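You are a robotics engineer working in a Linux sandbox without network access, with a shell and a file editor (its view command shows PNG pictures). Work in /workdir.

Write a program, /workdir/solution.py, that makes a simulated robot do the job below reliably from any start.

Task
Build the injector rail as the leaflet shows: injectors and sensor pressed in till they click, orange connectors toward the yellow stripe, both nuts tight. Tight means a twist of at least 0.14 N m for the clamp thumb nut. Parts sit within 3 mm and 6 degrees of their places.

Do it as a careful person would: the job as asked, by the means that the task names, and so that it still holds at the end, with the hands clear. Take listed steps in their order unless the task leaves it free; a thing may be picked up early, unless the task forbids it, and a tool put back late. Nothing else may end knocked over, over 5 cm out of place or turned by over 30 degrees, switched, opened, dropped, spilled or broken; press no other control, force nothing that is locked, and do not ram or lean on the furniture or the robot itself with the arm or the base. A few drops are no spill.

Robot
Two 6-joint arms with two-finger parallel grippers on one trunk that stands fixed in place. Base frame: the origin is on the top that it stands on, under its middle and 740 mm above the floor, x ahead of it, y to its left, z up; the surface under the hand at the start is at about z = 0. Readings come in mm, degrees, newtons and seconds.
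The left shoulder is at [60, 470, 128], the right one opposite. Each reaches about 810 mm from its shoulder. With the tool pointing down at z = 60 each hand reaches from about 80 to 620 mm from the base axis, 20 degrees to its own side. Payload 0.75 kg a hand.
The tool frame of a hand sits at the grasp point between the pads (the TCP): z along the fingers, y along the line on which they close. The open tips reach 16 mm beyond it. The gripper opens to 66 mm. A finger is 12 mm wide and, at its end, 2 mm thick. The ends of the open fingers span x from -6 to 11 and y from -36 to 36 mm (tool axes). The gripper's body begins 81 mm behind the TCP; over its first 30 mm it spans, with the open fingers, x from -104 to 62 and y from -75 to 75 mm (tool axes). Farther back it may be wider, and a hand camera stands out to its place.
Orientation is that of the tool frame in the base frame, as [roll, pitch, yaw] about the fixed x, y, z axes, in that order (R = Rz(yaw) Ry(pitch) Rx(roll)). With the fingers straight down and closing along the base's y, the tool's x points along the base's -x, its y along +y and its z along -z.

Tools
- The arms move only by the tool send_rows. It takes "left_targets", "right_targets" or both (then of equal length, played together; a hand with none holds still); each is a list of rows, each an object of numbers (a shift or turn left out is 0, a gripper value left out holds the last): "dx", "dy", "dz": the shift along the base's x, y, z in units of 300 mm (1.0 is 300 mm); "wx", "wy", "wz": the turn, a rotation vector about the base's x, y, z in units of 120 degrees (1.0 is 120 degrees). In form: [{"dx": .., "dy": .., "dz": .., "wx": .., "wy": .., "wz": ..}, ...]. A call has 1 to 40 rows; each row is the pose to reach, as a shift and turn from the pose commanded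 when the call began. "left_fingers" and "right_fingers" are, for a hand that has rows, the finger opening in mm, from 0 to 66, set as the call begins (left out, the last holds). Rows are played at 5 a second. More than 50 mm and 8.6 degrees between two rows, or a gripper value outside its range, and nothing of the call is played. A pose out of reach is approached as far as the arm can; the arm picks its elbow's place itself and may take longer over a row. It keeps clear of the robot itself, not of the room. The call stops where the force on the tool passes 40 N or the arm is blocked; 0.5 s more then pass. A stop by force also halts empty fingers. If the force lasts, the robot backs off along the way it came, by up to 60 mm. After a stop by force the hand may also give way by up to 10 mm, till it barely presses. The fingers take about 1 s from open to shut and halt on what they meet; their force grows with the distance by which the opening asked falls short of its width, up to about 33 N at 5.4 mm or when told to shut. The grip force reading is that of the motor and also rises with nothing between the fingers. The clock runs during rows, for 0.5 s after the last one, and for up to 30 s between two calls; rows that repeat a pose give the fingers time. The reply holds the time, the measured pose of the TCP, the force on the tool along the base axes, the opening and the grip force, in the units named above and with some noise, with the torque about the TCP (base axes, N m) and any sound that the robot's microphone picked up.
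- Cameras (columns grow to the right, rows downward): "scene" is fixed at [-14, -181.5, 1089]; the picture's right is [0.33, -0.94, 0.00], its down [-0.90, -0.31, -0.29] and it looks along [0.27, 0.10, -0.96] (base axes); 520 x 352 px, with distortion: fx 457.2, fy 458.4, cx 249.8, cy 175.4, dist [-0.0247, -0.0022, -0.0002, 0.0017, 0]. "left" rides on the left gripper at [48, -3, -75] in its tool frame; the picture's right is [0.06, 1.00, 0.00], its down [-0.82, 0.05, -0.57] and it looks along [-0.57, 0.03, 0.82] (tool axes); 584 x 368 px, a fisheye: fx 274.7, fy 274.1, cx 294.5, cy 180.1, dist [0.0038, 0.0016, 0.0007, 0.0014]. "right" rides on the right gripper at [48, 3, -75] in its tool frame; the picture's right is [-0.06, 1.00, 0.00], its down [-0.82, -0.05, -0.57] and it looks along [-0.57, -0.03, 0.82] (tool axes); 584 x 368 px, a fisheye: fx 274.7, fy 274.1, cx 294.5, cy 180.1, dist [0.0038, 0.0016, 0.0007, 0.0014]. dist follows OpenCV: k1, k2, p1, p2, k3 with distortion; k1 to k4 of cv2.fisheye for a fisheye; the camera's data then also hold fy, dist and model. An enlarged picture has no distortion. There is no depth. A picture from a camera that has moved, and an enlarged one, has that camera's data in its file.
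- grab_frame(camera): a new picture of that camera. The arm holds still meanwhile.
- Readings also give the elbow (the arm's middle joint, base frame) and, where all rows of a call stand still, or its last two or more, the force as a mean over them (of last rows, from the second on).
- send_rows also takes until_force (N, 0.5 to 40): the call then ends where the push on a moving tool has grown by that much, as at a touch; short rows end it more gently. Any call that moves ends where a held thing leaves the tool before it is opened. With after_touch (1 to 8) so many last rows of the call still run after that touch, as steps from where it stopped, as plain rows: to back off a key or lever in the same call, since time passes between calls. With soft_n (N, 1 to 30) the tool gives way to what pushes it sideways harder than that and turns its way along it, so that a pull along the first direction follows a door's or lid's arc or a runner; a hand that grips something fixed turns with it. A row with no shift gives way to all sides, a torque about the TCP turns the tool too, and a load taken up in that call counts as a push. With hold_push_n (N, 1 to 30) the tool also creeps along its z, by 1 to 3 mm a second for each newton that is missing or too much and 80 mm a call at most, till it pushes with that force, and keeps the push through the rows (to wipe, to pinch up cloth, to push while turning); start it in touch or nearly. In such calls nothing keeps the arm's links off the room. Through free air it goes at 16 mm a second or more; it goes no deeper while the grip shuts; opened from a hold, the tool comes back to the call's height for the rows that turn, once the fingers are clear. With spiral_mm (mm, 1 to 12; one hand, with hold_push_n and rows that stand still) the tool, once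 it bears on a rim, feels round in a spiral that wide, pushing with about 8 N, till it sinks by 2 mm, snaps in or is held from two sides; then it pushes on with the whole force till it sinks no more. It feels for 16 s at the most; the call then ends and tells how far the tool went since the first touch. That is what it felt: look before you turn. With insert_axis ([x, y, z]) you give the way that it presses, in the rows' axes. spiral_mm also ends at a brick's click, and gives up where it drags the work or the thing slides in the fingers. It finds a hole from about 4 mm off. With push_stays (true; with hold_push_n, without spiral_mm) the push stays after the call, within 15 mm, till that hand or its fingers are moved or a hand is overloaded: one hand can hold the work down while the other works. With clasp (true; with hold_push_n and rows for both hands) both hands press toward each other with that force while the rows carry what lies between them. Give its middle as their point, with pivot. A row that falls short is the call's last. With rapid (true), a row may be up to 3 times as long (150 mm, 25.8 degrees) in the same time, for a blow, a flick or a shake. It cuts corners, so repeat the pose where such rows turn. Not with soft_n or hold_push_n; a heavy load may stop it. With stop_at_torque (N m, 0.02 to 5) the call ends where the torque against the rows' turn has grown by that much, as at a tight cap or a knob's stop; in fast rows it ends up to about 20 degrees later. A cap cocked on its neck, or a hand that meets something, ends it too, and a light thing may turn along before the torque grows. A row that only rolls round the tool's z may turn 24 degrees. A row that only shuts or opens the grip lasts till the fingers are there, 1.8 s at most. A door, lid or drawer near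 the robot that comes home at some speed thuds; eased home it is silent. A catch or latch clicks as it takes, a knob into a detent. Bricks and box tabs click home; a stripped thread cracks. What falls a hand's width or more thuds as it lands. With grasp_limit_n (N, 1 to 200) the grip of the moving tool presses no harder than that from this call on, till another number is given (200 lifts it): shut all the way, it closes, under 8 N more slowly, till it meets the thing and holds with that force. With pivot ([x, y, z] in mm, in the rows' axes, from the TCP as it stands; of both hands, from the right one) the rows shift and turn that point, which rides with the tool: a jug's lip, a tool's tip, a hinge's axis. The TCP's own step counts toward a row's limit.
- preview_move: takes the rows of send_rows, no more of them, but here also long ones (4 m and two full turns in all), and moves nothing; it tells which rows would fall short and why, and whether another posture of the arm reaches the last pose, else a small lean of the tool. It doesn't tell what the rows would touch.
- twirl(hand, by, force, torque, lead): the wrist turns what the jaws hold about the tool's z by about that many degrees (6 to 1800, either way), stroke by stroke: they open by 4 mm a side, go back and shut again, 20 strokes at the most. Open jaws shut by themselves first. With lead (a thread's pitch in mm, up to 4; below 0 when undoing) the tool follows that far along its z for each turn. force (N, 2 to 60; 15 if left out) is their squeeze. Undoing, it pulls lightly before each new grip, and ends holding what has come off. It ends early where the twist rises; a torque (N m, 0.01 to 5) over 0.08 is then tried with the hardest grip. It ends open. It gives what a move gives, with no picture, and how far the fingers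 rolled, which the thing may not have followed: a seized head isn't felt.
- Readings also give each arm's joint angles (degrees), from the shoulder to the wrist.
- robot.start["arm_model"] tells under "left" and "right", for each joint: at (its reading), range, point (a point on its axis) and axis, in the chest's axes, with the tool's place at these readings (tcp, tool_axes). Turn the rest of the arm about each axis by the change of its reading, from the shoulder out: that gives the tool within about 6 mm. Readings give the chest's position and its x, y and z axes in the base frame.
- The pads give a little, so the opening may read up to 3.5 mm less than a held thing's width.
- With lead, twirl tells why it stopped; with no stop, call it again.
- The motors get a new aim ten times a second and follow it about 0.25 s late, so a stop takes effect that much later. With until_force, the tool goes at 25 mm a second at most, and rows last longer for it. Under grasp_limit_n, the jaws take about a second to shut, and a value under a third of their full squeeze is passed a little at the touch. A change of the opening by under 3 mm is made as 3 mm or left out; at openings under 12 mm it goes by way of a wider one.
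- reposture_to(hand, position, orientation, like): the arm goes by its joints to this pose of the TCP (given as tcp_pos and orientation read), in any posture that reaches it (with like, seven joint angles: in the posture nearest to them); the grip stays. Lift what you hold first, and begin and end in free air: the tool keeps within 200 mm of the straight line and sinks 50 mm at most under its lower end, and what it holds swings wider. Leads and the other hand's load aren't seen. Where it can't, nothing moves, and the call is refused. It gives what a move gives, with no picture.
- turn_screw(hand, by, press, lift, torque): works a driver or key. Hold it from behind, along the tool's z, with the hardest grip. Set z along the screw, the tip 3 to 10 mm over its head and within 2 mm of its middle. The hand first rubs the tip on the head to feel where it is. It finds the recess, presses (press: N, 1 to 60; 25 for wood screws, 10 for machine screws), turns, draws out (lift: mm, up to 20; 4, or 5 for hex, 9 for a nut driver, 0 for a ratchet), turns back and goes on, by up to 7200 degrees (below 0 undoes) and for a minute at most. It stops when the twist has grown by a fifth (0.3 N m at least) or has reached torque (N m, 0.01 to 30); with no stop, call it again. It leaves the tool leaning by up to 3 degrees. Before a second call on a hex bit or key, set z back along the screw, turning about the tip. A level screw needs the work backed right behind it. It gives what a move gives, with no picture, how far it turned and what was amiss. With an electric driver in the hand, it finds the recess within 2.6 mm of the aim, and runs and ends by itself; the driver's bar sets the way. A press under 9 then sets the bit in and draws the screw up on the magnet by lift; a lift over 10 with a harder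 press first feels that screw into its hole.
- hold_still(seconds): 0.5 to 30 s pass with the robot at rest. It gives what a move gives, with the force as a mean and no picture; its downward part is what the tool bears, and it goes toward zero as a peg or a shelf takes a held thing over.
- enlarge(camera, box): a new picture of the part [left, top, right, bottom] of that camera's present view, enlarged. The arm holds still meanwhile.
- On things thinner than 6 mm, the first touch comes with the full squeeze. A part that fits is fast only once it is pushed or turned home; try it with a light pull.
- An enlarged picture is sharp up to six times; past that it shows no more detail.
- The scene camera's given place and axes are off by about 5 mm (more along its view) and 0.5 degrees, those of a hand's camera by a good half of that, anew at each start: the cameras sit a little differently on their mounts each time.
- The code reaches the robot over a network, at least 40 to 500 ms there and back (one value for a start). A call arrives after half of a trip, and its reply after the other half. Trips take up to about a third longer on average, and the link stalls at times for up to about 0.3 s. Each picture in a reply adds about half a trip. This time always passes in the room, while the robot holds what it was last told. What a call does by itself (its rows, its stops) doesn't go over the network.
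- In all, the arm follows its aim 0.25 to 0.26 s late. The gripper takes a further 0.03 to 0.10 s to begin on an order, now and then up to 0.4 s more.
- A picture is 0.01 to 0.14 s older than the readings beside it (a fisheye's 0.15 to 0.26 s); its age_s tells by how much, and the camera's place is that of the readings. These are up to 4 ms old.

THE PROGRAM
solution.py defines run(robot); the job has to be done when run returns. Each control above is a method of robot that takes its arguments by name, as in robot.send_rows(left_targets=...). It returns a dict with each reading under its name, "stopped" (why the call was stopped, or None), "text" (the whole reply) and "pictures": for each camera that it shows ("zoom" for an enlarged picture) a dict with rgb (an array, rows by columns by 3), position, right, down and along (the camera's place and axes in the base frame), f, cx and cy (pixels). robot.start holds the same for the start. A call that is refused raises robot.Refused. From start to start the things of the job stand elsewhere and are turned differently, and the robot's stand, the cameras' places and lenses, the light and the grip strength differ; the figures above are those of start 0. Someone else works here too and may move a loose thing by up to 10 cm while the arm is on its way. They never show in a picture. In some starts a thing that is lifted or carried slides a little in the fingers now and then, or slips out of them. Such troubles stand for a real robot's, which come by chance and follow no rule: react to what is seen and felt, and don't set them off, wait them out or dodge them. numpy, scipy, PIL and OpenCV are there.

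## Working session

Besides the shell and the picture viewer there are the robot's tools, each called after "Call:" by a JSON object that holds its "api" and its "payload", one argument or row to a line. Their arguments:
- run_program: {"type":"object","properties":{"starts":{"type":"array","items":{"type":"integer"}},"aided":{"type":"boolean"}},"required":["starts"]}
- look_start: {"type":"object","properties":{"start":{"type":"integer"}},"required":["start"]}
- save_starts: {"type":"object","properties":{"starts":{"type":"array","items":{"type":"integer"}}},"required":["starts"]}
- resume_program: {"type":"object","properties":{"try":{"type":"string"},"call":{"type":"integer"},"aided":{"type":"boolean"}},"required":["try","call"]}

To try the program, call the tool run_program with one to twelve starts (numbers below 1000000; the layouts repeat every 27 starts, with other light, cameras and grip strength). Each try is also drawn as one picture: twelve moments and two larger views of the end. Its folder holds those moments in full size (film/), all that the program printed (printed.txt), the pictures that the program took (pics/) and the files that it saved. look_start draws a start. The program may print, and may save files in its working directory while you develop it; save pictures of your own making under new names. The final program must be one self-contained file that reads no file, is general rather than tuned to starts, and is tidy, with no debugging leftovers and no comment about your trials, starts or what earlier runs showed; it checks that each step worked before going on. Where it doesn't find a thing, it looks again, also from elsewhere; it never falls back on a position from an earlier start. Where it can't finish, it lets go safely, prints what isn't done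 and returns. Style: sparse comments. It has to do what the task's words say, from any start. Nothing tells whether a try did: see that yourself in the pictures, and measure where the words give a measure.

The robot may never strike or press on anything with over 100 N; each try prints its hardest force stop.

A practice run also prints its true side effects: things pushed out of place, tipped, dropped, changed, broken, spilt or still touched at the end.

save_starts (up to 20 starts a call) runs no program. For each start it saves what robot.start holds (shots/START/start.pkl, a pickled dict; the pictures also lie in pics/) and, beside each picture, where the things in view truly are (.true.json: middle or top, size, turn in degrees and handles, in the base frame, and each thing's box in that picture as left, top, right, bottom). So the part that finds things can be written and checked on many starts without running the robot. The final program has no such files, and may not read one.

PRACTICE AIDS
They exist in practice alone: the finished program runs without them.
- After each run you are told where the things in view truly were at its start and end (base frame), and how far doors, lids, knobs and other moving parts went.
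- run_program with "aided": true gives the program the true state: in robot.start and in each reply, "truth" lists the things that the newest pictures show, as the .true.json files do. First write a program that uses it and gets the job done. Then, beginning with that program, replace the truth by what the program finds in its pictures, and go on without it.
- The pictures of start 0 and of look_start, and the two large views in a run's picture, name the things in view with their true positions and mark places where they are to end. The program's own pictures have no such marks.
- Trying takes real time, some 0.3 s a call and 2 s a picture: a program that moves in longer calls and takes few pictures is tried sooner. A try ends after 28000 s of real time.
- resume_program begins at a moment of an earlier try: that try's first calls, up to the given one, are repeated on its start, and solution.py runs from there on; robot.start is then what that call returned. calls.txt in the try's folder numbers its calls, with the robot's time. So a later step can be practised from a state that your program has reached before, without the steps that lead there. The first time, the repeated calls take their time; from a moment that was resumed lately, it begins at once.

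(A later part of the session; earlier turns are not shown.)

```bash
cd /workdir; ls; wc -l src/*; cat src/h_find.py
```

```text
__pycache__
dev
old
pics
runs
shots
solution.py
src
src_051
src_052
src_057
src_066
src_067
src_071
start0
view
   149 src/a_geom.py
   142 src/b_vision.py
   281 src/c_arm.py
    75 src/d_room.py
   141 src/e_detect.py
    54 src/e_zcalib.py
    96 src/f_move.py
   152 src/g_plan.py
   292 src/h_find.py
   612 src/i_job.py
     8 src/z_run.txt
  2002 total
# ---------------------------------------------------------------- finding and measuring

KINDS = ('long block', 'square block', 'bar', 'injector', 'sensor', 'nut', 'seal')
STATIONS = [(290, 110), (120, 170), (260, 400), (440, 370), (450, 130), (70, 10), (330, 560), (130, 320), (560, 250), (200, 250), (340, -30)]


def resting(kind, T, give=1):
    """The spread of a thing's pose where it rests; with more give, it may be propped up."""
    if kind == 'bar':
        return spread_along(T, (6, 6, .4 * give, .3, .5 * give, 6))
    if kind in RESTS and abs(T[2, 2]) < .7:
        return spread_along(turn(Z * heading(T[:3, 2])), (6, 6, .3 * give, 4 if kind == 'injector' else .1, .6 * give, 6))
    return spread_along(np.eye(3), (6, 6, .4 * give, .5 * give, .5 * give, .1 if kind in ('seal', 'nut', 'sensor') else 6))


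def levelled(thing, T):
    """The nearest pose in which a thing stands straight or lies flat."""
    axis = T[:3, 2]
    S = nudge(T, np.r_[0, 0, 0, angles(swing(axis, axis * (Z if abs(axis[2]) > .7 else X + Y)))], thing.centre)
    return shift(0, 0, thing.bottom(T) - thing.bottom(S)) @ S


def tumbles(thing, T, level, arm):
    """The other ways in which a seal or a nut may rest where it is."""
    homeward = heading(arm.base[:3, 3] - T[:3, 3])
    ways = [spin(Z * (homeward + yaw)) @ TUMBLED[thing.kind][0] for yaw in range(-75, 90 if thing.kind == 'seal' else 270, 30)]
    ways += RESTS[thing.kind] + TUMBLED[thing.kind][1:]
    return [shift(*(apply(T, thing.centre) - apply(S, thing.centre))[:2], level) @ S for S in ways if between(S[:3, 2], T[:3, 2]) > 10]


class Finder(Planner):
    def __init__(self, robot):
        super().__init__(robot)
        self.rail, self.cal, self.surveyed = None, None, False
        self.fitted = {}  # the parts' seats on the rail, by kind and place

    def vacant(self, kind):
        return [x for x in PLACES[kind] if (kind, x) not in self.fitted]

    def lacking(self, kind):
        return len(self.of(kind)) < (len(self.vacant(kind)) if kind in PLACES else 1)

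    def state(self, arm, tag, T=None, point=(0, 0, 0)): #dev
        log(f'  t{arm.reply["time_s"]:.0f}', tag, '' if T is None else difference(arm.tool, T, point), 'F', arm.force, 'open', arm.opening, arm.reply[arm.side + '_finger_force'], says(arm)) #dev

    def show(self, arm, tag, shape, picture, fit, guess): #dev
        n = dump(tag, picture, [(shape, fit.T)], [(fingers(arm.opening), arm.tool)]) #dev
        log(f'  #{n}', tag, '%.2f' % fit.score, fit.count, difference(fit.T, guess, fit.centre), *['%s %.1f' % kv for kv in getattr(fit, 'shares', {}).items()]) #dev

    def screens(self, arm, thing):
        out = [(fingers(arm.opening), arm.tool)]
        if arm.held not in (None, thing):
            out.append((arm.held.shape, arm.tool @ arm.hold))
        if thing is not self.rail:
            out.append((self.rail.shape, self.rail.T))
        return out

    def overlook(self, arm, point, distance=400, lowest=300):
        """Takes the camera to where it looks down on a point, clear of the fingers; false if it cannot."""
        options = []
        for yaw, pitch, roll in itertools.product(range(0, 360, 20), range(-25, 66, 10), (0, -20, 20)):
            T = arm.view(point, distance, downward(yaw, pitch, roll), 15)
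            T = shift(0, 0, max(0, lowest - T[2, 3])) @ T
            slant = between(apply(T, arm.mount()[:3, 3]) - point, Z)
            options.append((self.strain(arm, T) + (slant / 15) ** 2 + norm(arm.solve(T) - arm.q) / 90, T))
        for cost, T in sorted(options, key=lambda o: o[0])[:40]:
            if cost < np.inf and self.room(arm, arm.solve(T)) >= 25:
                self.go(arm, T)
                if not arm.held and arm.opening < 60:
                    arm.grip(66, rows=3)
                return True
        return False

    def nearest_arm(self, point):
        return min(self.arms, key=lambda arm: norm(arm.base[:3, 3] - point) + 60 * arm.parked)

    def tour(self, near=None):
        """Takes the hands over the table, first round a point if one is given, and yields the arm at each stop."""
        stops = [] if near is None else [(self.nearest_arm(near), near * (1, 1, 0) + d) for d in np.vstack([0 * Z, ring(110, 0, n=3)])]
        for stations in (STATIONS[:5], STATIONS[5:]):
            stops += [(arm, np.array([x, y * arm.sign, 0.])) for arm in sorted(self.arms, key=lambda a: a.parked) for x, y in stations]
        for arm, point in stops:
            if self.overlook(arm, point):
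                yield arm

    def scene(self):
        return Picture(self.robot.grab_frame(camera='scene')['pictures']['scene'])

    def get_bearings(self):
        """Finds the leaflet and the rail, calibrates the arms on the rail, and then finds the rest."""
        for arm in self.arms:
            self.park(arm)
        for picture in itertools.chain([self.scene()], (arm.look() for arm in self.tour())):
            for kind in ('leaflet', 'rail'):
                found = [] if self.of(kind) else spot(kind, [View(picture, self.of('leaflet'))])
                log(kind, [('%.2f' % s, T[:2, 3], heading(T[:3, 0])) for s, T in found[:2]], dump('start', picture)) #dev
                if found and found[0][0] > .82:
                    self.things.append(Thing(kind, found[0][1]))
            if self.of('leaflet') and self.of('rail'):
                break
        if not self.of('rail'):
            raise Trouble('the rail is not to be seen')
        self.rail = self.of('rail')[0]
        self.cal = Calibration(self.arms, self.rail)
        for arm in self.arms:
            self.calibrate(arm)
        pictures = []
        for arm in self.tour():
            pictures.append(self.scan(arm, KINDS))
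            if len(pictures) >= 10 and not any(map(self.lacking, KINDS)):
                break
        for leaflet in self.of('leaflet'):
            found = spot('leaflet', [View(picture) for picture in pictures], near=leaflet.T)
            log('leaflet', [('%.2f' % s, T[:2, 3], heading(T[:3, 0])) for s, T in found[:2]]) #dev
            if found and found[0][0] > .85:
                leaflet.T = found[0][1]
        self.place_wall()
        self.surveyed = True

    def calibrate(self, arm):
        """Finds the arm's errors from the sight of its fingertips, and of the rail from several sides."""
        picture = arm.look(apply(arm.tool, (0, 0, 5)), 110)

        def fitted(T):
            for colour, reach in (('dark', 8), ('black', 1.5)):
                fit = Fit(fingers(arm.opening, True, colour), T, picture, reach=reach, spread=(4, 4, 4, .3, .3, .3))
                T = fit.T
            return fit

        fit = max((fitted(shift(*depth * picture.pose[:3, 2]) @ arm.tool) for depth in (0, -5, 5, -10, 10)), key=lambda f: f.score)
        if fit.score > .4:
            self.cal.update(arm, picture, fit, True)
        log(arm.side, 'fingers', fit.score, arm.error[9:]) #dev
        known = False
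        for yaw, pitch, roll, distance in ((0, 15, 0, 330), (0, -15, 0, 230), (70, 10, -20, 250), (140, 25, 0, 230), (-70, 10, 20, 250), (-140, 25, 0, 230)):
            point = apply(self.rail.T, (15, 0, 20))
            outward = (point - arm.base[:3, 3]) * (1, 1, 0)
            for back in range(0, 300, 20):
                T = shift(*-back * unit(outward)) @ arm.view(point, distance, downward(heading(outward) + yaw, pitch, roll))
                T[2, 3] = max(T[2, 3], 135)
                if arm.reaches(T, 4) and self.room(arm, arm.solve(T)) >= 25:
                    self.go(arm, T)
                    known = (known and self.fix_rail(arm, self.rail.T, 0)) or self.spot_rail(arm)
                    break
        log(arm.error, self.cal.x[30:]) #dev

    def fix_rail(self, arm, guess, play=1.):
        """Fits the whole rail near a guess and learns from it; false if it is not there."""
        picture = arm.look(apply(guess, (15, 0, 30)), 340)

        def fitted(T):
            for reach in (16, 2.5):
                fit = Fit(self.rail.shape, T, picture, self.screens(arm, self.rail), reach, (15, 15, 15, 4, 4, 4), slack=.5)
                T = fit.T
            return fit

        fit = fitted(guess)
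        # The ports repeat, so a fit may be one port off.
        for step in (-40, 40):
            while .3 < fit.score < .93 and (other := fitted(fit.T @ shift(step, 0, 0))).score > fit.score + .03:
                log('  ALIAS', fit.score, other.score) #dev
                fit = other
        self.show(arm, 'whole rail', self.rail.shape, picture, fit, self.rail.T) #dev
        if fit.score > .55:
            self.cal.follow(arm, picture, fit, play)
        return fit.score > .55

    def spot_rail(self, arm):
        found = spot('rail', [View(arm.look(), self.of('leaflet'))])
        return any(self.fix_rail(arm, T) for score, T in found[:2] if score > .45)

    def find_rail(self):
        """Looks for the rail anew, and gives the arm that sees it."""
        for arm in self.tour(self.rail.middle):
            if self.fix_rail(arm, self.rail.T, 9) or self.spot_rail(arm):
                for thing in self.things:
                    if thing.seat is not None:
                        thing.T = self.rail.T @ thing.seat
                return arm
        raise Trouble('the rail is not to be seen')

    def sight_rail(self, arm, point, learn=False, guess=None, spread=(2, 2, 1.2, .5, .5, .6), size=200, slides=(0, -3.5, 3.5, -7, 7)):
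        """The rail as this arm's camera sees it round one of its points; where too little of it shows, as it was last known."""
        guess = self.rail.T if guess is None else guess
        picture = arm.look(apply(guess, point), size)
        for reach in (3.5, 9):
            # Little but its ports and ends tells where the rail is lengthwise.
            fits = [Fit(self.rail.shape, guess @ shift(x, 0, 0), picture, self.screens(arm, self.rail), reach, spread, point, .5) for x in slides]
            fit = max(fits, key=lambda f: f.evidence - .02 * norm(difference(f.T, guess, point)[:2]) ** 2)
            self.show(arm, 'rail', self.rail.shape, picture, fit, guess) #dev
            if fit.score > .55:
                break
        else:
            if fit.count > 70 and fit.score < .4:
                raise Trouble('the rail is not where it was')
            fit.T, fit.spread = guess, spread
        if learn and fit.score > .6:
            self.cal.follow(arm, picture, fit)
            fit.T = arm.tool @ arm.mount() @ inv(picture.pose) @ fit.T
        return fit

    def identify(self, arm, thing, guesses, reach):
        """The best fit of a resting thing, from guesses, in a close picture; it may turn out to have tumbled or to be propped up."""
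        kind, middle, level = thing.kind, apply(guesses[0], thing.centre), thing.bottom(guesses[0])
        picture = arm.look(middle, 2 * thing.radius + 2 * reach + 24)
        screens, sight = self.screens(arm, thing), picture.pose[:3, 3] - middle
        close = norm(sight) < 220

        def best_of(poses, reach, give=1):
            slack = .8 if kind == 'nut' and not close else .25
            return max((Fit(thing.shape, T, picture, screens, reach, resting(kind, T, give), slack=slack) for T in poses), key=lambda f: f.score)

        best = best_of([levelled(thing, T) for T in guesses], reach)
        if kind in TUMBLED and .15 < best.score < .85:
            # From straight above, a nut looks the same either way up.
            other = best_of([T for T in tumbles(thing, best.T, level, arm) if T[2, 2] * best.T[2, 2] > -.5 or between(sight, Z) > 18], 6)
            log('     plain %.2f tumbled %.2f' % (best.score, other.score), other.T[:3, 2]) #dev
            best = other if other.score > best.score + .05 else best
        if kind in GRIPS:
            for tilts, enough in (([0 * Z], .55 if kind == 'seal' else .9), (ring(14, 0, n=4), {'seal': .65, 'bar': 0}.get(kind, .8) * (best.score > .3))):
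                if best.score < enough:
                    tilted = [nudge(best.T, np.r_[0, 0, norm(a) / 5, a], thing.centre) for a in tilts]
                    propped = best_of(tilted + guesses[:1], min(reach, 6), 12)
                    log('     flat %.2f propped %.2f' % (best.score, propped.score), difference(propped.T, best.T, thing.centre)) #dev
                    best = propped if propped.score > best.score + .1 else best
            # Size tells depth poorly: what seems sunk into its support is nearer along the line of sight.
            top = ground(apply(best.T, thing.centre), self.of('rail', 'long block', 'square block', 'bar'))
            best.T = shift(*sight / sight[2] * max(0, top * (level > top - 4) - 2 * close - thing.bottom(best.T))) @ best.T
        self.show(arm, thing.kind, thing.shape, picture, best, guesses[0]) #dev
        return best

    def scan(self, arm, kinds):
        """Adds the things that this camera sees well and that are not known yet; gives its wide picture."""
        picture = arm.look()
        dump('wide', picture) #dev
        view, eye = View(picture, self.of('leaflet')), picture.pose[:3, 3]
        for kind in filter(self.lacking, kinds):
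            small = kind in RESTS
            found = spot(kind, [view], self.of('rail', 'long block', 'square block', 'bar') * small)
            guesses = [(T, apply(T, LOOKS[kind][0][1].mean(0))) for score, T in found if score > (.55 if small else .8)]
            while guesses and self.lacking(kind):
                first = guesses[0][1]
                same = [between(key - eye, first - eye) < 2 for _, key in guesses]
                group = [T for (T, key), alike in zip(guesses, same) if alike and not self.covered(key, eye, kind)]
                guesses = [g for g, alike in zip(guesses, same) if not alike]
                if group and between(eye - first, Z) < 38:
                    thing = Thing(kind, group[0])
                    fit = self.identify(arm, thing, group, 6)
                    # The rail's own edges can pass for a good share of a part's.
                    if fit.score > (.84 if kind in ('nut', 'bar') and self.rail.distance(apply(fit.T, thing.cloud)) < 3 else .6):
                        thing.T = fit.T
                        self.things.append(thing)
                        log('FOUND', kind, thing.middle, thing.T[:3, 2]) #dev
        return picture

    def covered(self, point, eye, kind):
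        """Whether what shows at a point is a thing that is known already."""
        return any(hidden(apply(inv(t.T), [point]), apply(inv(t.T), eye), t.shape, 9 if t.kind == kind else 2)[0] for t in self.things)

    def search(self, kind, near=None):
        """Looks till one more thing of a kind is found."""
        known = len(self.of(kind))
        for count, arm in enumerate(self.tour(near)):
            self.scan(arm, [kind])
            if len(self.of(kind)) > known or (known and count >= 3):
                return
        raise Trouble('no %s is to be seen' % kind)

    def check_hold(self, arm):
        """Measures how the thing sits in the fingers, between whose pads it can only slide and swivel."""
        thing, shape = arm.held, arm.held.shape
        if not arm.gripping:
            raise Trouble('the %s is not in the fingers' % thing.kind)
        if thing.kind == 'seal':
            squash = inv(arm.hold) @ np.diag([1, min(1, (arm.opening + 1) / 18), 1, 1]) @ arm.hold
            shape = [Solid(apply(squash, s.points), s.colour) for s in shape]
        T, grasp = arm.tool @ arm.hold, apply(inv(arm.hold), BITE)
        picture, screens = arm.look(apply(T, thing.centre), 2 * thing.radius + 30), self.screens(arm, thing)
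        fit = Fit(shape, T, picture, screens, 3, spread_along(arm.tool, (1, .3, .5, .15, .15, .2)), grasp)
        swivels = [nudge(fit.T, np.r_[0, 0, 0, arm.tool[:3, 1] * a], grasp) for a in ((0, -12, 12) if fit.score < .65 else (0,))]
        loose = spread_along(arm.tool, (2, .3, .7, .15, 6, .2) if thing.kind == 'seal' and fit.score > .6 else (4, .3, 4, .15, 6, .2))
        slid = max((Fit(shape, S, picture, screens, 8, loose, grasp) for S in swivels), key=lambda f: f.score)
        log('     firm %.2f slid %.2f' % (fit.score, slid.score), difference(inv(arm.tool) @ slid.T, arm.hold, grasp)) #dev
        fit = slid if slid.score > fit.score + .08 else fit
        self.show(arm, 'hold', shape, picture, fit, T) #dev
        if fit.score < .4:
            raise Trouble('the %s sits badly in the fingers' % thing.kind)
        arm.hold = inv(arm.tool) @ fit.T
        if thing.kind == 'injector' and between(arm.hold[:3, 2], (inv(arm.taken_at) @ thing.T)[:3, 2]) > 7:
            raise Trouble('the injector has swivelled in the fingers')
```

```bash
cd /workdir; cat src/i_job.py; cat src/z_run.txt
```

```text
# ---------------------------------------------------------------- handling the parts

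# Heights on the rail: fast in place, standing there loosely, and about to enter.
SEAT = {'seal': 29.5, 'injector': 13.5, 'sensor': 21.5, 'bar': SHOULDER, 'nut': SHOULDER + 8}
LOOSE = dict(SEAT, injector=15.5, sensor=23.5, nut=STUD_TOP - 2)
ENTRY = {'seal': RAIL_TOP, 'injector': 40.5, 'sensor': RAIL_TOP, 'bar': STUD_TOP, 'nut': STUD_TOP}
PECKS = ((0, 0), (1.2, 0), (-1.2, 0), (0, 1.2), (0, -1.2))


def port_seat(seat):
    return shift(min(PORTS, key=lambda x: abs(x - seat[0, 3])), 0, SEAT['seal'])


def cocked(seat):
    """A seal's seat in the nearest port, and the ways in which it may hang askew there."""
    seat = port_seat(seat)
    return [seat] + [nudge(seat, np.r_[0, 0, 2, a], (0, 0, 5.5)) for tilt in (25, 50, 75) for a in ring(tilt, 0, n=8)]


def sits(seat):
    return between(seat[:3, 2], Z) < 12 and norm(difference(seat, port_seat(seat), (0, 0, 5.5))[:3]) < 3


class Handler(Finder):
    def __init__(self, robot):
        super().__init__(robot)
        self.last_seen = {}
        self.shaken = 0  # mishaps since the last step that worked

    def lose(self, thing, place=None):
        self.things.remove(thing)
        self.last_seen[thing.kind] = thing.middle if place is None else place

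    def confirm(self, arm, thing, G, reach):
        """Measures a thing that lies before the fingers; false if it is gone, or if the grasp G no longer suits it."""
        planned = thing.T
        if thing.seat is not None:
            thing.seat, rail = self.examine(arm, thing, [thing.seat] + cocked(thing.seat), (1.2, 1.2, .8, 8, 8, .1), first=True)
            thing.T = rail @ thing.seat
        elif (fit := self.identify(arm, thing, [planned], reach)).score > .48:
            thing.T = fit.T
        else:
            log('  GONE') #dev
            self.lose(thing)
            return False
        change, T = difference(thing.T, planned, thing.centre), thing.T @ G
        for other in self.of(*KINDS):
            if other is not thing and other.seat is None and other.distance(thing.middle[None], 70) < 70:
                other.T = shift(*change[:2], 0) @ other.T
        opening = arm.opening if arm.opening > WIDTH[thing.kind] + 8 else WIDTH[thing.kind]
        if not (norm(change[:3]) < 12 and norm(change[3:]) < 10 and arm.reaches(T, -1) and self.crowding(T, opening, thing, True) < np.inf): log('  replan', change) #dev
        return norm(change[:3]) < 12 and norm(change[3:]) < 10 and arm.reaches(T, -1) and self.crowding(T, opening, thing, True) < np.inf

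    def feel_table(self, arm, thing, G):
        """Corrects the arm's height by touching the table with the open fingers, where they are to go near it."""
        points, flat = hand_points(arm.opening), shift(0, 0, -thing.bottom(thing.T)) @ thing.T
        hand = apply(flat @ G, points)
        gap = hand[:, 2].min()
        if 1 < gap < 9 and thing.bottom(thing.T) < 7 and clearance(np.vstack([hand - gap * Z, apply(flat, thing.cloud)]), self.others(thing), 3) > 1:
            level = arm.touch(points)
            log('  LEVEL', arm.side, thing.kind, level, 'seen %.1f' % thing.bottom(thing.T), thing.middle) #dev
            if level is not None and abs(level) < 9:
                arm.felt, thing.T = arm.felt - level, flat
            arm.line(thing.T @ G, 5)

    def pick(self, arm, thing, G):
        """Takes a thing by the grasp G; false if it did not lie as planned."""
        arm.grip(self.gape(thing.T @ G, thing)[1])
        self.go(arm, shift(0, 0, 25) @ thing.T @ G)
        if not self.confirm(arm, thing, G, 12):
            return False
        arm.line(shift(0, 0, 15) @ thing.T @ G)
        arm.line(thing.T @ G, 5)
        self.feel_table(arm, thing, G)
        if not self.confirm(arm, thing, G, 7):
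            return False
        T = thing.T @ G
        arm.settle(T, across=1, along=.8)
        self.state(arm, 'at', T) #dev
        if norm(difference(T, arm.tool)[:3]) > 4:
            raise Trouble('the hand does not get to the ' + thing.kind)
        arm.grip(*GRIPS[thing.kind][3:], 6)
        self.state(arm, 'gripped', T) #dev
        arm.held, arm.hold, arm.taken_at, thing.seat = thing, inv(arm.tool) @ thing.T, T, None
        bite, axis = apply(G, BITE), arm.hold[:3, 2]
        arm.hold = nudge(arm.hold, np.r_[0, -apply(arm.hold, bite)[1], 0, angles(swing(axis, axis * (1, 0, 1)))], bite)
        arm.line(shift(0, 0, 25) @ T)
        self.check_hold(arm)
        return True

    def let_go(self, arm, away=25 * Z):
        thing = arm.held
        thing.T = arm.tool @ arm.hold
        arm.push(0)
        arm.held = None
        arm.grip(GRIPS[thing.kind][2] - 3, rows=3)
        arm.line(shift(*away) @ arm.tool)

    def lay_down(self, arm, T):
        """Sets the held thing down with the tool near T, as low as both can go."""
        points = np.vstack([apply(arm.hold, arm.held.cloud), hand_points(arm.opening)])
        T = shift(0, 0, 2 - min(0, apply(T, points)[:, 2].min())) @ T
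        self.go(arm, shift(0, 0, 20) @ T)
        arm.settle(T, across=5, along=2, tilt=2)
        arm.touch(points)
        self.state(arm, 'laid', T) #dev
        self.let_go(arm)

    def choose(self, kind, targets):
        """Which thing to take next, one astray on the rail first, and how: (thing, plan, whether that is only a first leg)."""
        if kind in self.last_seen or not self.of(kind):
            self.search(kind, self.last_seen.pop(kind, None))
        plans = [(self.carry(thing, thing.T, targets, fine=True), thing) for thing in self.of(kind)]
        for plan, thing in sorted(plans, key=lambda p: (self.rail.distance(p[1].cloud) > 6, p[0][0] if p[0] else np.inf)):
            relay = self.relay(thing, targets, plan[0] - 3 if plan else np.inf)
            if relay or plan:
                return thing, relay or plan, bool(relay)
        for thing in self.of(kind):
            self.lose(thing)
        raise Trouble('there is no way to carry the ' + kind)

    def fetch(self, kind, step=15):
        """Takes a thing so that it can go to a vacant place, by way of the table if need be; gives the arm, the thing and its pose there."""
        height = ENTRY[kind]
        for _ in range(10):
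            strays = [thing for thing in self.of(*PLACES) if thing.kind != kind or len(self.of(kind)) > 1]
            x = max(self.vacant(kind), key=lambda x: clearance(apply(self.rail.T, [(x, 0, height)]), strays, 20))
            thing, (_, arm, G, target), relay = self.choose(kind, self.rail.T @ np.array(turned(shift(x, 0, height), step)))
            log('plan', thing.kind, 'relay' if relay else 'direct', arm.side, '%.1f' % _, thing.middle, arm.solve(thing.T @ G), (thing.T @ G)[:3, 2], '->', target[:3, 3], arm.solve(target @ G), (target @ G)[:3, 2]) #dev
            seat = inv(self.rail.T) @ target
            self.tried.append(thing.T @ G)
            if self.pick(arm, thing, G):
                self.tried.append(target @ G)
                if not relay:
                    return arm, thing, seat
                self.lay_down(arm, target @ inv(arm.hold))
                thing.T = target
        raise Trouble('could not get hold of the ' + kind)

    def bring(self, arm, place):
        """Carries the held thing to a place on the rail, making sure of the rail from above, and measures it in the fingers."""
        if norm(difference(self.rail.T @ place @ inv(arm.hold), arm.tool)) > 45:
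            above = arm.solve(arm.within_reach(self.rail.T @ place @ inv(arm.hold)))
            self.go(arm, arm.tool_at(self.raised(arm, above, arm.tool_at(above)[2, 3] + max(10, 105 - place[2, 3]))[-1]))
            self.sight_rail(arm, place[:3, 3] * (1, 1, 0) + RAIL_TOP * Z, learn=True, size=300)
        T = self.rail.T @ place @ inv(arm.hold)
        arm.line(T) if norm(difference(T, arm.tool)) < 45 else self.go(arm, T)
        self.check_hold(arm)

    def poise(self, arm, rail, entry, lift):
        """The tool pose from which a dip by lift, or more with a stretched arm, takes the held thing to its entry pose on the rail."""
        T = rail @ entry @ inv(arm.hold)
        if not arm.reaches(T, -1):
            raise Trouble('out of reach')
        q = arm.solve(T)
        return arm.tool_at(arm.dipped(q, -lift - max(0, 60 - q[2]) / 5, arm.hold[:3, 3]))

    def align(self, arm, entry, lift, across):
        """Poises the held thing before its entry pose, as the camera sees it and the rail."""
        self.bring(arm, shift(0, 0, 14) @ entry)
        tip = arm.hold[:3, 3]
        for looks in range(6):
            rail = self.sight_rail(arm, entry[:3, 3], learn=looks == 0).T
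            if looks == 0 and arm.held.kind == 'injector':
                self.glimpse_seal(arm, rail, entry)
            T = self.poise(arm, rail, entry, lift)
            self.state(arm, 'align', T, tip) #dev
            if arm.settle(T, tip, 1.3 * across, 1.3, 1.3, tries=0):
                break
            arm.settle(T, tip, across, 1, 1)
        return rail

    def glimpse_seal(self, arm, rail, entry):
        """Makes sure, as far as it shows past the hand, that the seal is still in the port."""
        rim = apply(rail @ port_seat(entry), ring(7.2, 11))
        picture = arm.look(rim.mean(0), 60)
        u = picture.project(apply(inv(picture.pose), rim)).astype(int)
        seen = ((u >= 0) & (u < picture.rgb.shape[1::-1])).all(1)
        for solids, S in self.screens(arm, self.rail) + [([s for s in self.rail.shape if s.points[:, 2].max() > 45], rail)]:
            seen &= ~hidden(apply(inv(S), rim), apply(inv(S), picture.pose[:3, 3]), solids, 1)
        log('   glimpse', seen.sum(), (picture.feature('green')[u[seen, 1], u[seen, 0]] > .2).sum(), dump('glimpse', picture)) #dev
        if seen.sum() > 5 and (picture.feature('green')[u[seen, 1], u[seen, 0]] > .2).mean() < .2:
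            raise Trouble('the seal has left its port')

    def lower(self, arm, rail, goal):
        """Dips the held thing to a height on the rail, or till it bears on something; gives what is left to go."""
        def left():
            return (inv(rail) @ arm.tool @ arm.hold)[2, 3] - goal

        arm.dip(left(), arm.hold[:3, 3])
        for more in (0, 1, 2):
            self.state(arm, 'lower %.1f' % left()) #dev
            if left() < 1 or (more and arm.force[2] > 3):
                break
            arm.dip(left() + 1 + more, arm.hold[:3, 3], relax=False)
        return left()

    def measure(self, arm, thing, guesses, rail, spread, reach=3., least=.45):
        """The pose of a thing that stands on the rail."""
        picture = arm.look(apply(guesses[0], thing.centre), 2 * thing.radius + 30)
        screens = [(fingers(arm.opening), arm.tool), (self.rail.shape, rail)]
        fit = max((Fit(thing.shape, T, picture, screens, reach, spread, slack=.35) for T in guesses), key=lambda f: f.score)
        self.show(arm, 'set ' + thing.kind, thing.shape, picture, fit, guesses[0]) #dev
        if fit.score < least:
            raise Missing('the %s is not where it was put' % thing.kind)
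        return fit.T

    def examine(self, arm, thing, guesses, spread, reach=3., first=False):
        """Measures a thing from guesses in the rail's frame; gives its pose there, and the rail's. One missed at first sight is lost."""
        rail = self.sight_rail(arm, guesses[0][:3, 3], learn=first).T
        try:
            return inv(rail) @ self.measure(arm, thing, rail @ np.array(guesses), rail, spread, reach), rail
        except Missing:
            if first:
                self.lose(thing)
            raise

    def put(self, thing, seat):
        thing.seat, thing.T = seat, self.rail.T @ seat

    def standing(self, kind):
        """The thing of a kind that has been stood on the rail but is not fast yet, if there is one."""
        return next((thing for thing in self.of(kind) if thing.seat is not None), None)

    def review(self, arm):
        """Looks whether a lost part has ended up in one of its places."""
        for kind, x in [(kind, x) for kind in self.last_seen for x in self.vacant(kind)]:
            if kind in self.last_seen:
                thing, rail = Thing(kind, np.eye(4)), self.rail.T
                seat = shift(x, 0, LOOSE[kind])
                seats = np.array({'seal': cocked, 'injector': partial(turned, step=30)}.get(kind, lambda seat: [seat])(seat))
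                tilt, yaw = 10 if kind == 'seal' else 2, 9 if kind == 'injector' else .1
                with suppress(Missing):
                    found = inv(rail) @ self.measure(arm, thing, rail @ seats, rail, (1, 1, 1, tilt, tilt, yaw), 2, .65)
                    self.put(thing, seat @ spin(Z * heading(found[:3, 0]) * (kind == 'injector')))
                    self.things.append(thing)
                    del self.last_seen[kind]
                    log('ADOPTED', kind, x) #dev

    def check_seals(self, arm):
        """Looks at the seals that no injector covers yet; one that is in doubt has to be seen to again."""
        for x in self.vacant('injector'):
            if clearance(apply(self.rail.T, [(x, 0, 40)]), self.of('injector')) > 10:
                thing = Thing('seal', np.eye(4))
                self.put(thing, self.fitted.pop(('seal', x)))
                self.things.append(thing)
                self.reshape()
                with suppress(Missing):
                    self.measure(arm, thing, [thing.T], self.rail.T, (1, 1, .5, 1, 1, .1), 2, .72)
                    self.mount(thing, thing.seat)

    def mount(self, thing, seat):
        self.things.remove(thing)
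        self.fitted[thing.kind, round(seat[0, 3])] = seat
        self.reshape()

    def reshape(self):
        """Makes the fitted parts a part of the rail's shape, less the holes that they cover."""
        shape = SHAPES['rail']
        for (kind, x), seat in self.fitted.items():
            shape = [s for s in shape if s.planes is not None or abs(s.points[:, 0].mean() - x) > 1]
            shape += [Solid(apply(seat, s.points), s.colour) for s in SHAPES[kind]]
        self.rail.shape = shape

    def sweep(self, arm, q, opening, thing):
        """The angles between which the last joint can turn, from posture q, without the hand meeting anything."""
        def free(angle):
            points = apply(arm.tool_at(q + ROLL_JOINT * (angle - q[5])), hand_points(opening))
            return clearance(points[points[:, 2] > 110], self.others(thing), 10) > 8

        low, high = q[5], q[5]
        while low > LOWEST[5] + 5 and free(max(low - 10, LOWEST[5] + 5)):
            low = max(low - 10, LOWEST[5] + 5)
        while high < HIGHEST[5] - 5 and free(min(high + 10, HIGHEST[5] - 5)):
            high = min(high + 10, HIGHEST[5] - 5)
        return low, high

    def overhand(self, thing, poses, height, opening, aversion=lambda G: 0):
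        """Takes a hand over a thing, coaxial, so that it can turn it through these poses; gives the arm and the grasp."""
        best = np.inf, None, None
        for arm, azimuth in itertools.product(self.arms, range(0, 360, 10)):
< truncated lines 282-326 >
...   thing = next((thing for thing in self.of('seal') if thing.seat is not None and sits(thing.seat)), None)
        if thing:
            arm, _ = self.overhand(thing, [thing.T], 13, 26)
        else:
            arm, thing, seat = self.fetch('seal')
            rail = self.align(arm, shift(0, 0, -1) @ seat, 3.5, .45)
            self.lower(arm, rail, SEAT['seal'])
            self.state(arm, 'down', rail @ seat @ inv(arm.hold), arm.hold[:3, 3]) #dev
            self.let_go(arm)
            self.put(thing, shift(0, 0, SEAT['seal'] - RAIL_TOP) @ seat)
        seat = port_seat(thing.seat)
        for again in (False, True):
            found, _ = self.examine(arm, thing, cocked(seat), (1.5, 1.5, 1.2, 10, 10, .1), 2.5, first=True)
            self.put(thing, found)
            log('SEAL', difference(found, seat, thing.centre), tr(arm, 'seal', thing.middle)) #dev
            if again or not 6 < between(found[:3, 2], Z) < 38:
                break
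            arm = self.pat(thing, seat)
        if not sits(found):
            raise Trouble('the seal does not sit in its port')
        self.mount(thing, seat)

    def pat(self, thing, seat):
        """Presses a seal that hangs askew down flat, with a fingertip on its high side; gives the arm."""
        lean = thing.seat[:3, 2] * (1, 1, 0)
        arm, G = self.overhand(thing, [self.rail.T @ seat], 9.5, 13, lambda G: 6 * abs(G[:3, 0] @ unit(lean)))
        T = self.sight_rail(arm, seat[:3, 3], learn=True).T @ shift(*4 * lean) @ seat @ G @ shift(-PAD, 0, 0)
        arm.settle(arm.tool_at(arm.dipped(arm.solve(T), -10)))
        arm.dip(arm.tool[2, 3] - T[2, 3])
        arm.push(7)
        self.state(arm, 'patted', T) #dev
        arm.line(shift(0, 0, 25) @ T)
        arm.grip(26, rows=3)
        return arm

    def stand(self, kind):
        """Puts an injector or the sensor loosely into its port."""
        mouth = ENTRY[kind]
        arm, thing, seat = self.fetch(kind)
        for across, along in PECKS:
            side = (seat @ inv(arm.hold))[:3, 1]
            rail = self.align(arm, shift(*(across * np.cross(side, Z) + along * side - Z)) @ seat, 4, .5)
            left = self.lower(arm, rail, mouth - 6)
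            self.state(arm, 'dipped', rail @ seat @ inv(arm.hold), arm.hold[:3, 3]) #dev
            if left < 2:
                break
            arm.line(shift(0, 0, 8) @ arm.tool)
        else:
            raise Trouble('the %s does not enter its port' % kind)
        T = rail @ shift(0, 0, LOOSE[kind] + 2.5 - mouth) @ seat @ inv(arm.hold)
        arm.line(T, 3, learn=0)
        self.state(arm, 'down', rail @ seat @ inv(arm.hold), arm.hold[:3, 3]) #dev
        if norm(difference(T, arm.tool, arm.hold[:3, 3])[:2]) > 4.5:
            raise Trouble('the %s went beside its port' % kind)
        self.let_go(arm, -25 * arm.tool[:3, 2])
        self.put(thing, shift(0, 0, LOOSE[kind] - mouth) @ seat)
        log('STOOD', tr(arm, thing.kind, thing.middle)) #dev
        return thing

    def press_in(self, kind):
        """Stands an injector or the sensor in its port, turns the connector to the stripe, and presses till it clicks."""
        thing, keyed = self.standing(kind) or self.stand(kind), kind == 'injector'
        height, width = (65, 22) if keyed else (40, 24)
        spread = (1.2, 1.2, 2, 2, 2, 8 if keyed else .1)
        x = thing.seat[0, 3]
        seat = shift(x, 0, SEAT[kind]) @ spin(Z * 180)
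        arm, G = self.overhand(thing, [thing.T] + [self.rail.T @ seat] * keyed, height, width, lambda G: 2.5 * keyed * (1 - G[1, 0]))
        guesses = [shift(0, 0, up) @ thing.seat @ spin(Z * a) for up in (0, 8) for a in (0, -30, 30)[:1 + 2 * keyed]]
        stood, rail = self.examine(arm, thing, guesses, spread, 4, first=not thing.clicked)
        log('   stands', stood[:3, 3], stood[:3, 2], heading(stood[:3, 0])) #dev
        top = apply(stood, Z * height)
        T = rail @ shift(*top - Z * height) @ spin(Z * heading(stood[:3, 0])) @ G
        arm.heard = ''
        arm.line(T, 5)
        arm.settle(T, across=.5)
        arm.grip(0, 200, 5)
        self.state(arm, 'gripped', T) #dev
        if not arm.gripping:
            raise Trouble('missed the ' + kind)
        upright_there = rail @ shift(x, 0, stood[2, 3]) @ spin(Z * heading(stood[:3, 0])) @ G
        if norm(top[:2] - (x, 0)) > 1.5 or stood[2, 3] > seat[2, 3] + 5:
            arm.settle(upright_there, across=.6, tries=4)
            arm.push(5)
            self.state(arm, 'righted', upright_there) #dev
        if keyed:
            arm.roll(arm.q[5] + arm.solve(rail @ seat @ G)[5] - arm.solve(T)[5], 12)
            self.put(thing, shift(0, 0, 2) @ seat)
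            for _ in range(4):
                stood, _ = self.examine(arm, thing, [thing.seat @ spin(Z * a) for a in (0, -20, 20)], spread)
                askew = wrap(heading(stood[:3, 0]) - 180)
                log('   askew %.1f' % askew, tr(arm, thing.kind, thing.middle)) #dev
                if abs(askew) < 1.5:
                    break
                arm.roll(arm.q[5] + askew)
        T = arm.tool
        with suppress(Stopped):
            for force in (32, 38, 44, 50):
                if not thing.clicked and 'snap' not in arm.heard:
                    arm.stroke(force)
                    self.state(arm, 'push %d' % force, T) #dev
        thing.clicked |= 'snap' in arm.heard
        arm.push(0)
        arm.grip(width, rows=3)
        arm.line(shift(0, 0, 28) @ T)
        stood, _ = self.examine(arm, thing, [seat, shift(0, 0, 8) @ seat], spread, 4)
        log('PRESSED', arm.heard, stood[:3, 3], stood[:3, 2], heading(stood[:3, 0]), tr(arm, thing.kind, thing.middle), tr(arm, 'rail', thing.middle)) #dev
        if not thing.clicked:
            raise Trouble('the %s did not click' % kind)
        if keyed and abs(wrap(heading(stood[:3, 0]) - 180)) > 4:
            raise Trouble('the connector does not face the stripe')
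        self.mount(thing, seat)

    def set_bar(self):
        arm, thing, seat = self.fetch('bar', 180)
        for across, along in PECKS:
            # The bar hides the rail below it, so the rail is sighted from either side.
            self.bring(arm, shift(0, 32, 14) @ seat)
            fit = self.sight_rail(arm, seat[:3, 3], size=400)
            arm.line(self.rail.T @ shift(0, -32, 14) @ seat @ inv(arm.hold))
            rail = self.sight_rail(arm, seat[:3, 3], guess=fit.T, spread=fit.spread, size=400, slides=[0]).T
            T = self.poise(arm, rail, shift(along, across, 0) @ seat, 3)
            arm.line(shift(0, 0, 6) @ T)
            self.check_hold(arm)
            T = self.poise(arm, rail, shift(along, across, 0) @ seat, 3)
            arm.settle(T, arm.hold[:3, 3], .4, 1, .3)
            self.state(arm, 'poised', T, arm.hold[:3, 3]) #dev
            if self.lower(arm, rail, STUD_TOP - 6) < 2:
                break
            arm.line(shift(0, 0, 14) @ arm.tool)
        else:
            raise Trouble('the bar does not go over the studs')
        arm.line(shift(0, 0, SHOULDER + 2 - (inv(rail) @ arm.tool @ arm.hold)[2, 3]) @ arm.tool, 3, learn=0)
        self.state(arm, 'down', rail @ seat @ inv(arm.hold), arm.hold[:3, 3]) #dev
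        self.let_go(arm, 40 * Z)
        self.put(thing, shift(0, 0, SHOULDER - STUD_TOP) @ seat)
        return arm, thing, rail

    def put_bar(self):
        thing = self.standing('bar')
        if thing:
            arm, _ = self.overhand(thing, [thing.T], 25, 33)
            rail = self.sight_rail(arm, thing.seat[:3, 3], size=400).T
        else:
            arm, thing, rail = self.set_bar()
        seat, T = thing.seat, rail @ thing.seat
        picture = arm.look(apply(T, thing.centre), 400)
        fit = Fit(thing.shape, T, picture, [(fingers(arm.opening), arm.tool)], 4, spread_along(rail, (1, 1, 5, .5, 3, .5)), thing.centre)
        self.show(arm, 'set bar', thing.shape, picture, fit, T) #dev
        log('BAR', tr(arm, 'bar', thing.middle)) #dev
        thing.T, thing.seat = fit.T, None
        if fit.score < .5:
            self.lose(thing)
        if fit.score < .5 or abs(difference(fit.T, T, thing.centre)[2]) > 3.5:
            raise Trouble('the bar does not lie on the shoulders of the studs')
        self.mount(thing, seat)

    def start_nut(self):
        """Sets a nut on its stud and turns it, till a light pull shows that the thread has caught."""
        arm, thing, seat = self.fetch('nut')
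        arm.grip(0, 200, 3)
        q = arm.solve(self.rail.T @ seat @ inv(arm.hold))
        low, high = self.sweep(arm, q, arm.opening, thing)
        seat = seat @ spin(Z * (q[5] - np.clip(high - 200, low, q[5])))
        for across, along in PECKS:
            rail = self.align(arm, shift(across, along, 0) @ seat, 3, .4)
            tip = arm.hold[:3, 3]
            arm.dip((inv(rail) @ arm.tool @ arm.hold)[2, 3] - STUD_TOP + 4, tip)
            self.state(arm, 'dipped', rail @ seat @ inv(arm.hold), tip) #dev
            arm.push(6, tip)
            self.state(arm, 'pushed', rail @ seat @ inv(arm.hold), tip) #dev
            log('      ', tr(arm, 'nut', (rail @ seat)[:3, 3])) #dev
            arm.roll(min(high, arm.q[5] + 200), 8, stop_at_torque=.15)
            self.state(arm, 'turned', rail @ seat @ inv(arm.hold), tip) #dev
            log('      ', tr(arm, 'nut', (rail @ seat)[:3, 3])) #dev
            before = arm.tool[2, 3]
            arm.dip(-4.5, tip)
            log('   rise %.1f' % (arm.tool[2, 3] - before), arm.force, tr(arm, 'nut', (rail @ seat)[:3, 3]), tr(arm, 'rail', thing.middle)) #dev
            if arm.tool[2, 3] < before + 2.2:
                self.let_go(arm)
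                self.put(thing, shift(seat[0, 3], 0, LOOSE['nut']))
                return thing
            arm.line(shift(0, 0, 10) @ arm.tool)
        raise Trouble('the nut does not catch on the stud')

    def screw_on(self):
        """Runs a nut down in strokes of the wrist, each centred on it anew, and tightens it."""
        thing = self.standing('nut') or self.start_nut()
        arm, G = self.overhand(thing, [thing.T], 3.5, 31)
        _, rail = self.examine(arm, thing, [thing.seat], (2, 2, .5, .3, .3, .1), 4, first=True)
        log('  nut at', _[:3, 3]) #dev
        low, high = self.sweep(arm, arm.solve(thing.T @ G), 31, thing)
        place = apply(rail, thing.seat[:3, 3])

        def seen():
            return self.measure(arm, thing, [pose(None, place)], shift(*place - apply(rail, thing.seat[:3, 3])) @ rail, (2, 2, .01, .3, .3, .1), 5)[:3, 3]

        def centre(point):
            arm.settle(pose(downward(heading(arm.tool[:3, 0]) + 180), point + G[:3, 3]), across=.35, along=1, tilt=.7)

        # Seen from two sides, the nut shows how far the camera is off the wrist's axis.
        arm.roll(min(high, low + 180))
        centre(place)
        before, axes = seen(), arm.tool[:2, :2]
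        arm.roll(low)
        friction = np.median([arm.roll(arm.q[5] + 3) and arm.torque[2] for _ in range(5)])
        bias = np.linalg.solve(axes - arm.tool[:2, :2] + .05 * np.eye(2), (before - seen())[:2]).clip(-2.5, 2.5)
        log('  sweep', low, high, 'friction', friction, 'bias', bias) #dev
        turns, twists = 0, []
        while turns < 10 and len(twists) < 5 and not (twists and max(twists) > .25 - .02 * len(twists)):
            place[:2] = seen()[:2] - arm.tool[:2, :2] @ bias
            centre(place)
            self.state(arm, 'centred %.1f' % turns, pose(None, place + G[:3, 3])) #dev
            start = arm.q[5]
            arm.grip(0, 200, 5)
            if not arm.roll(high, 8, stop_at_torque=.1):
                twists += self.tighten(arm, high, friction)
            self.state(arm, 'turned', pose(None, place + G[:3, 3])) #dev
            turns += (arm.q[5] - start) / 360
            sunk = min((arm.q[5] - start) / 360, thing.seat[2, 3] - SEAT['nut'])
            self.put(thing, shift(0, 0, -sunk) @ thing.seat)
            place[2] -= sunk
            arm.grip(31, rows=3)
            arm.roll(low)
        arm.line(shift(0, 0, 25) @ arm.tool)
        log('NUT', turns, twists, tr(arm, 'nut', thing.middle), tr(arm, 'rail', thing.middle)) #dev
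        if max(twists + [0]) < .17:
            raise Trouble('the nut does not come tight')
        self.mount(thing, shift(thing.seat[0, 3], 0, SEAT['nut']))

    def tighten(self, arm, limit, friction):
        """Turns on in small steps till the twist is enough or the fingers slip; gives the twist reached, if it had begun to rise."""
        readings, most = [0], 0
        for _ in range(22):
            if arm.q[5] > limit - 3:
                break
            arm.roll(arm.q[5] + 3)
            readings.append(arm.torque[2] - friction)
            twist = np.mean(readings[-2:])
            most = max(most, twist)
            if twist > .25 or twist < most - .08:
                break
        log('  twist', np.array(readings)) #dev
        return [most] * bool(most > .1)

    def undone(self):
        return [kind for kind in PLACES for _ in self.vacant(kind)]

    def advance(self):
        """Looks the rail over and does the first step of the leaflet that is still open."""
        if not self.surveyed:
            return self.get_bearings()
        arm = self.find_rail()
        self.review(arm)
        kind = self.undone()[0]
        log('=====', kind, len(self.vacant(kind))) #dev
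        if kind == 'injector':
            if kind in self.last_seen:
                return self.search(kind, self.last_seen.pop(kind))
            self.check_seals(arm)
            while self.vacant('seal'):
                log('  SEAL IN DOUBT') #dev
                self.put_seal()
        {'seal': self.put_seal, 'bar': self.put_bar, 'nut': self.screw_on}.get(kind, partial(self.press_in, kind))()

    def work(self):
        """Goes on till all is fitted, looking again after each mishap; gives up when they keep coming."""
        mishaps = 0
        while self.undone():
            try:
                if self.shaken:
                    self.recover()
                self.advance()
                self.shaken = 0
                save(self) #dev
            except (Trouble, np.linalg.LinAlgError, self.robot.Refused) as trouble:
                log('TROUBLE', repr(trouble)) #dev
                if max(a.reply['time_s'] for a in self.arms) > TIME_CAP: raise RuntimeError('time cap') #dev
                self.shaken, mishaps = self.shaken + 1, mishaps + 1
                if self.shaken > 10 or mishaps > 50:
                    raise

    def withdraw(self):
        for move in [self.recover] + [partial(self.park, arm) for arm in sorted(self.arms, key=lambda arm: arm.parked)]:
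            with suppress(Trouble, self.robot.Refused):
                move()


def run(robot):
    job = Job(robot)
    try:
        job.work()
    except (Trouble, np.linalg.LinAlgError, robot.Refused) as trouble:
        print('Gave up, as %s. Not fitted: %s.' % (trouble, ', '.join(job.undone())))
    finally:
        job.withdraw()
```

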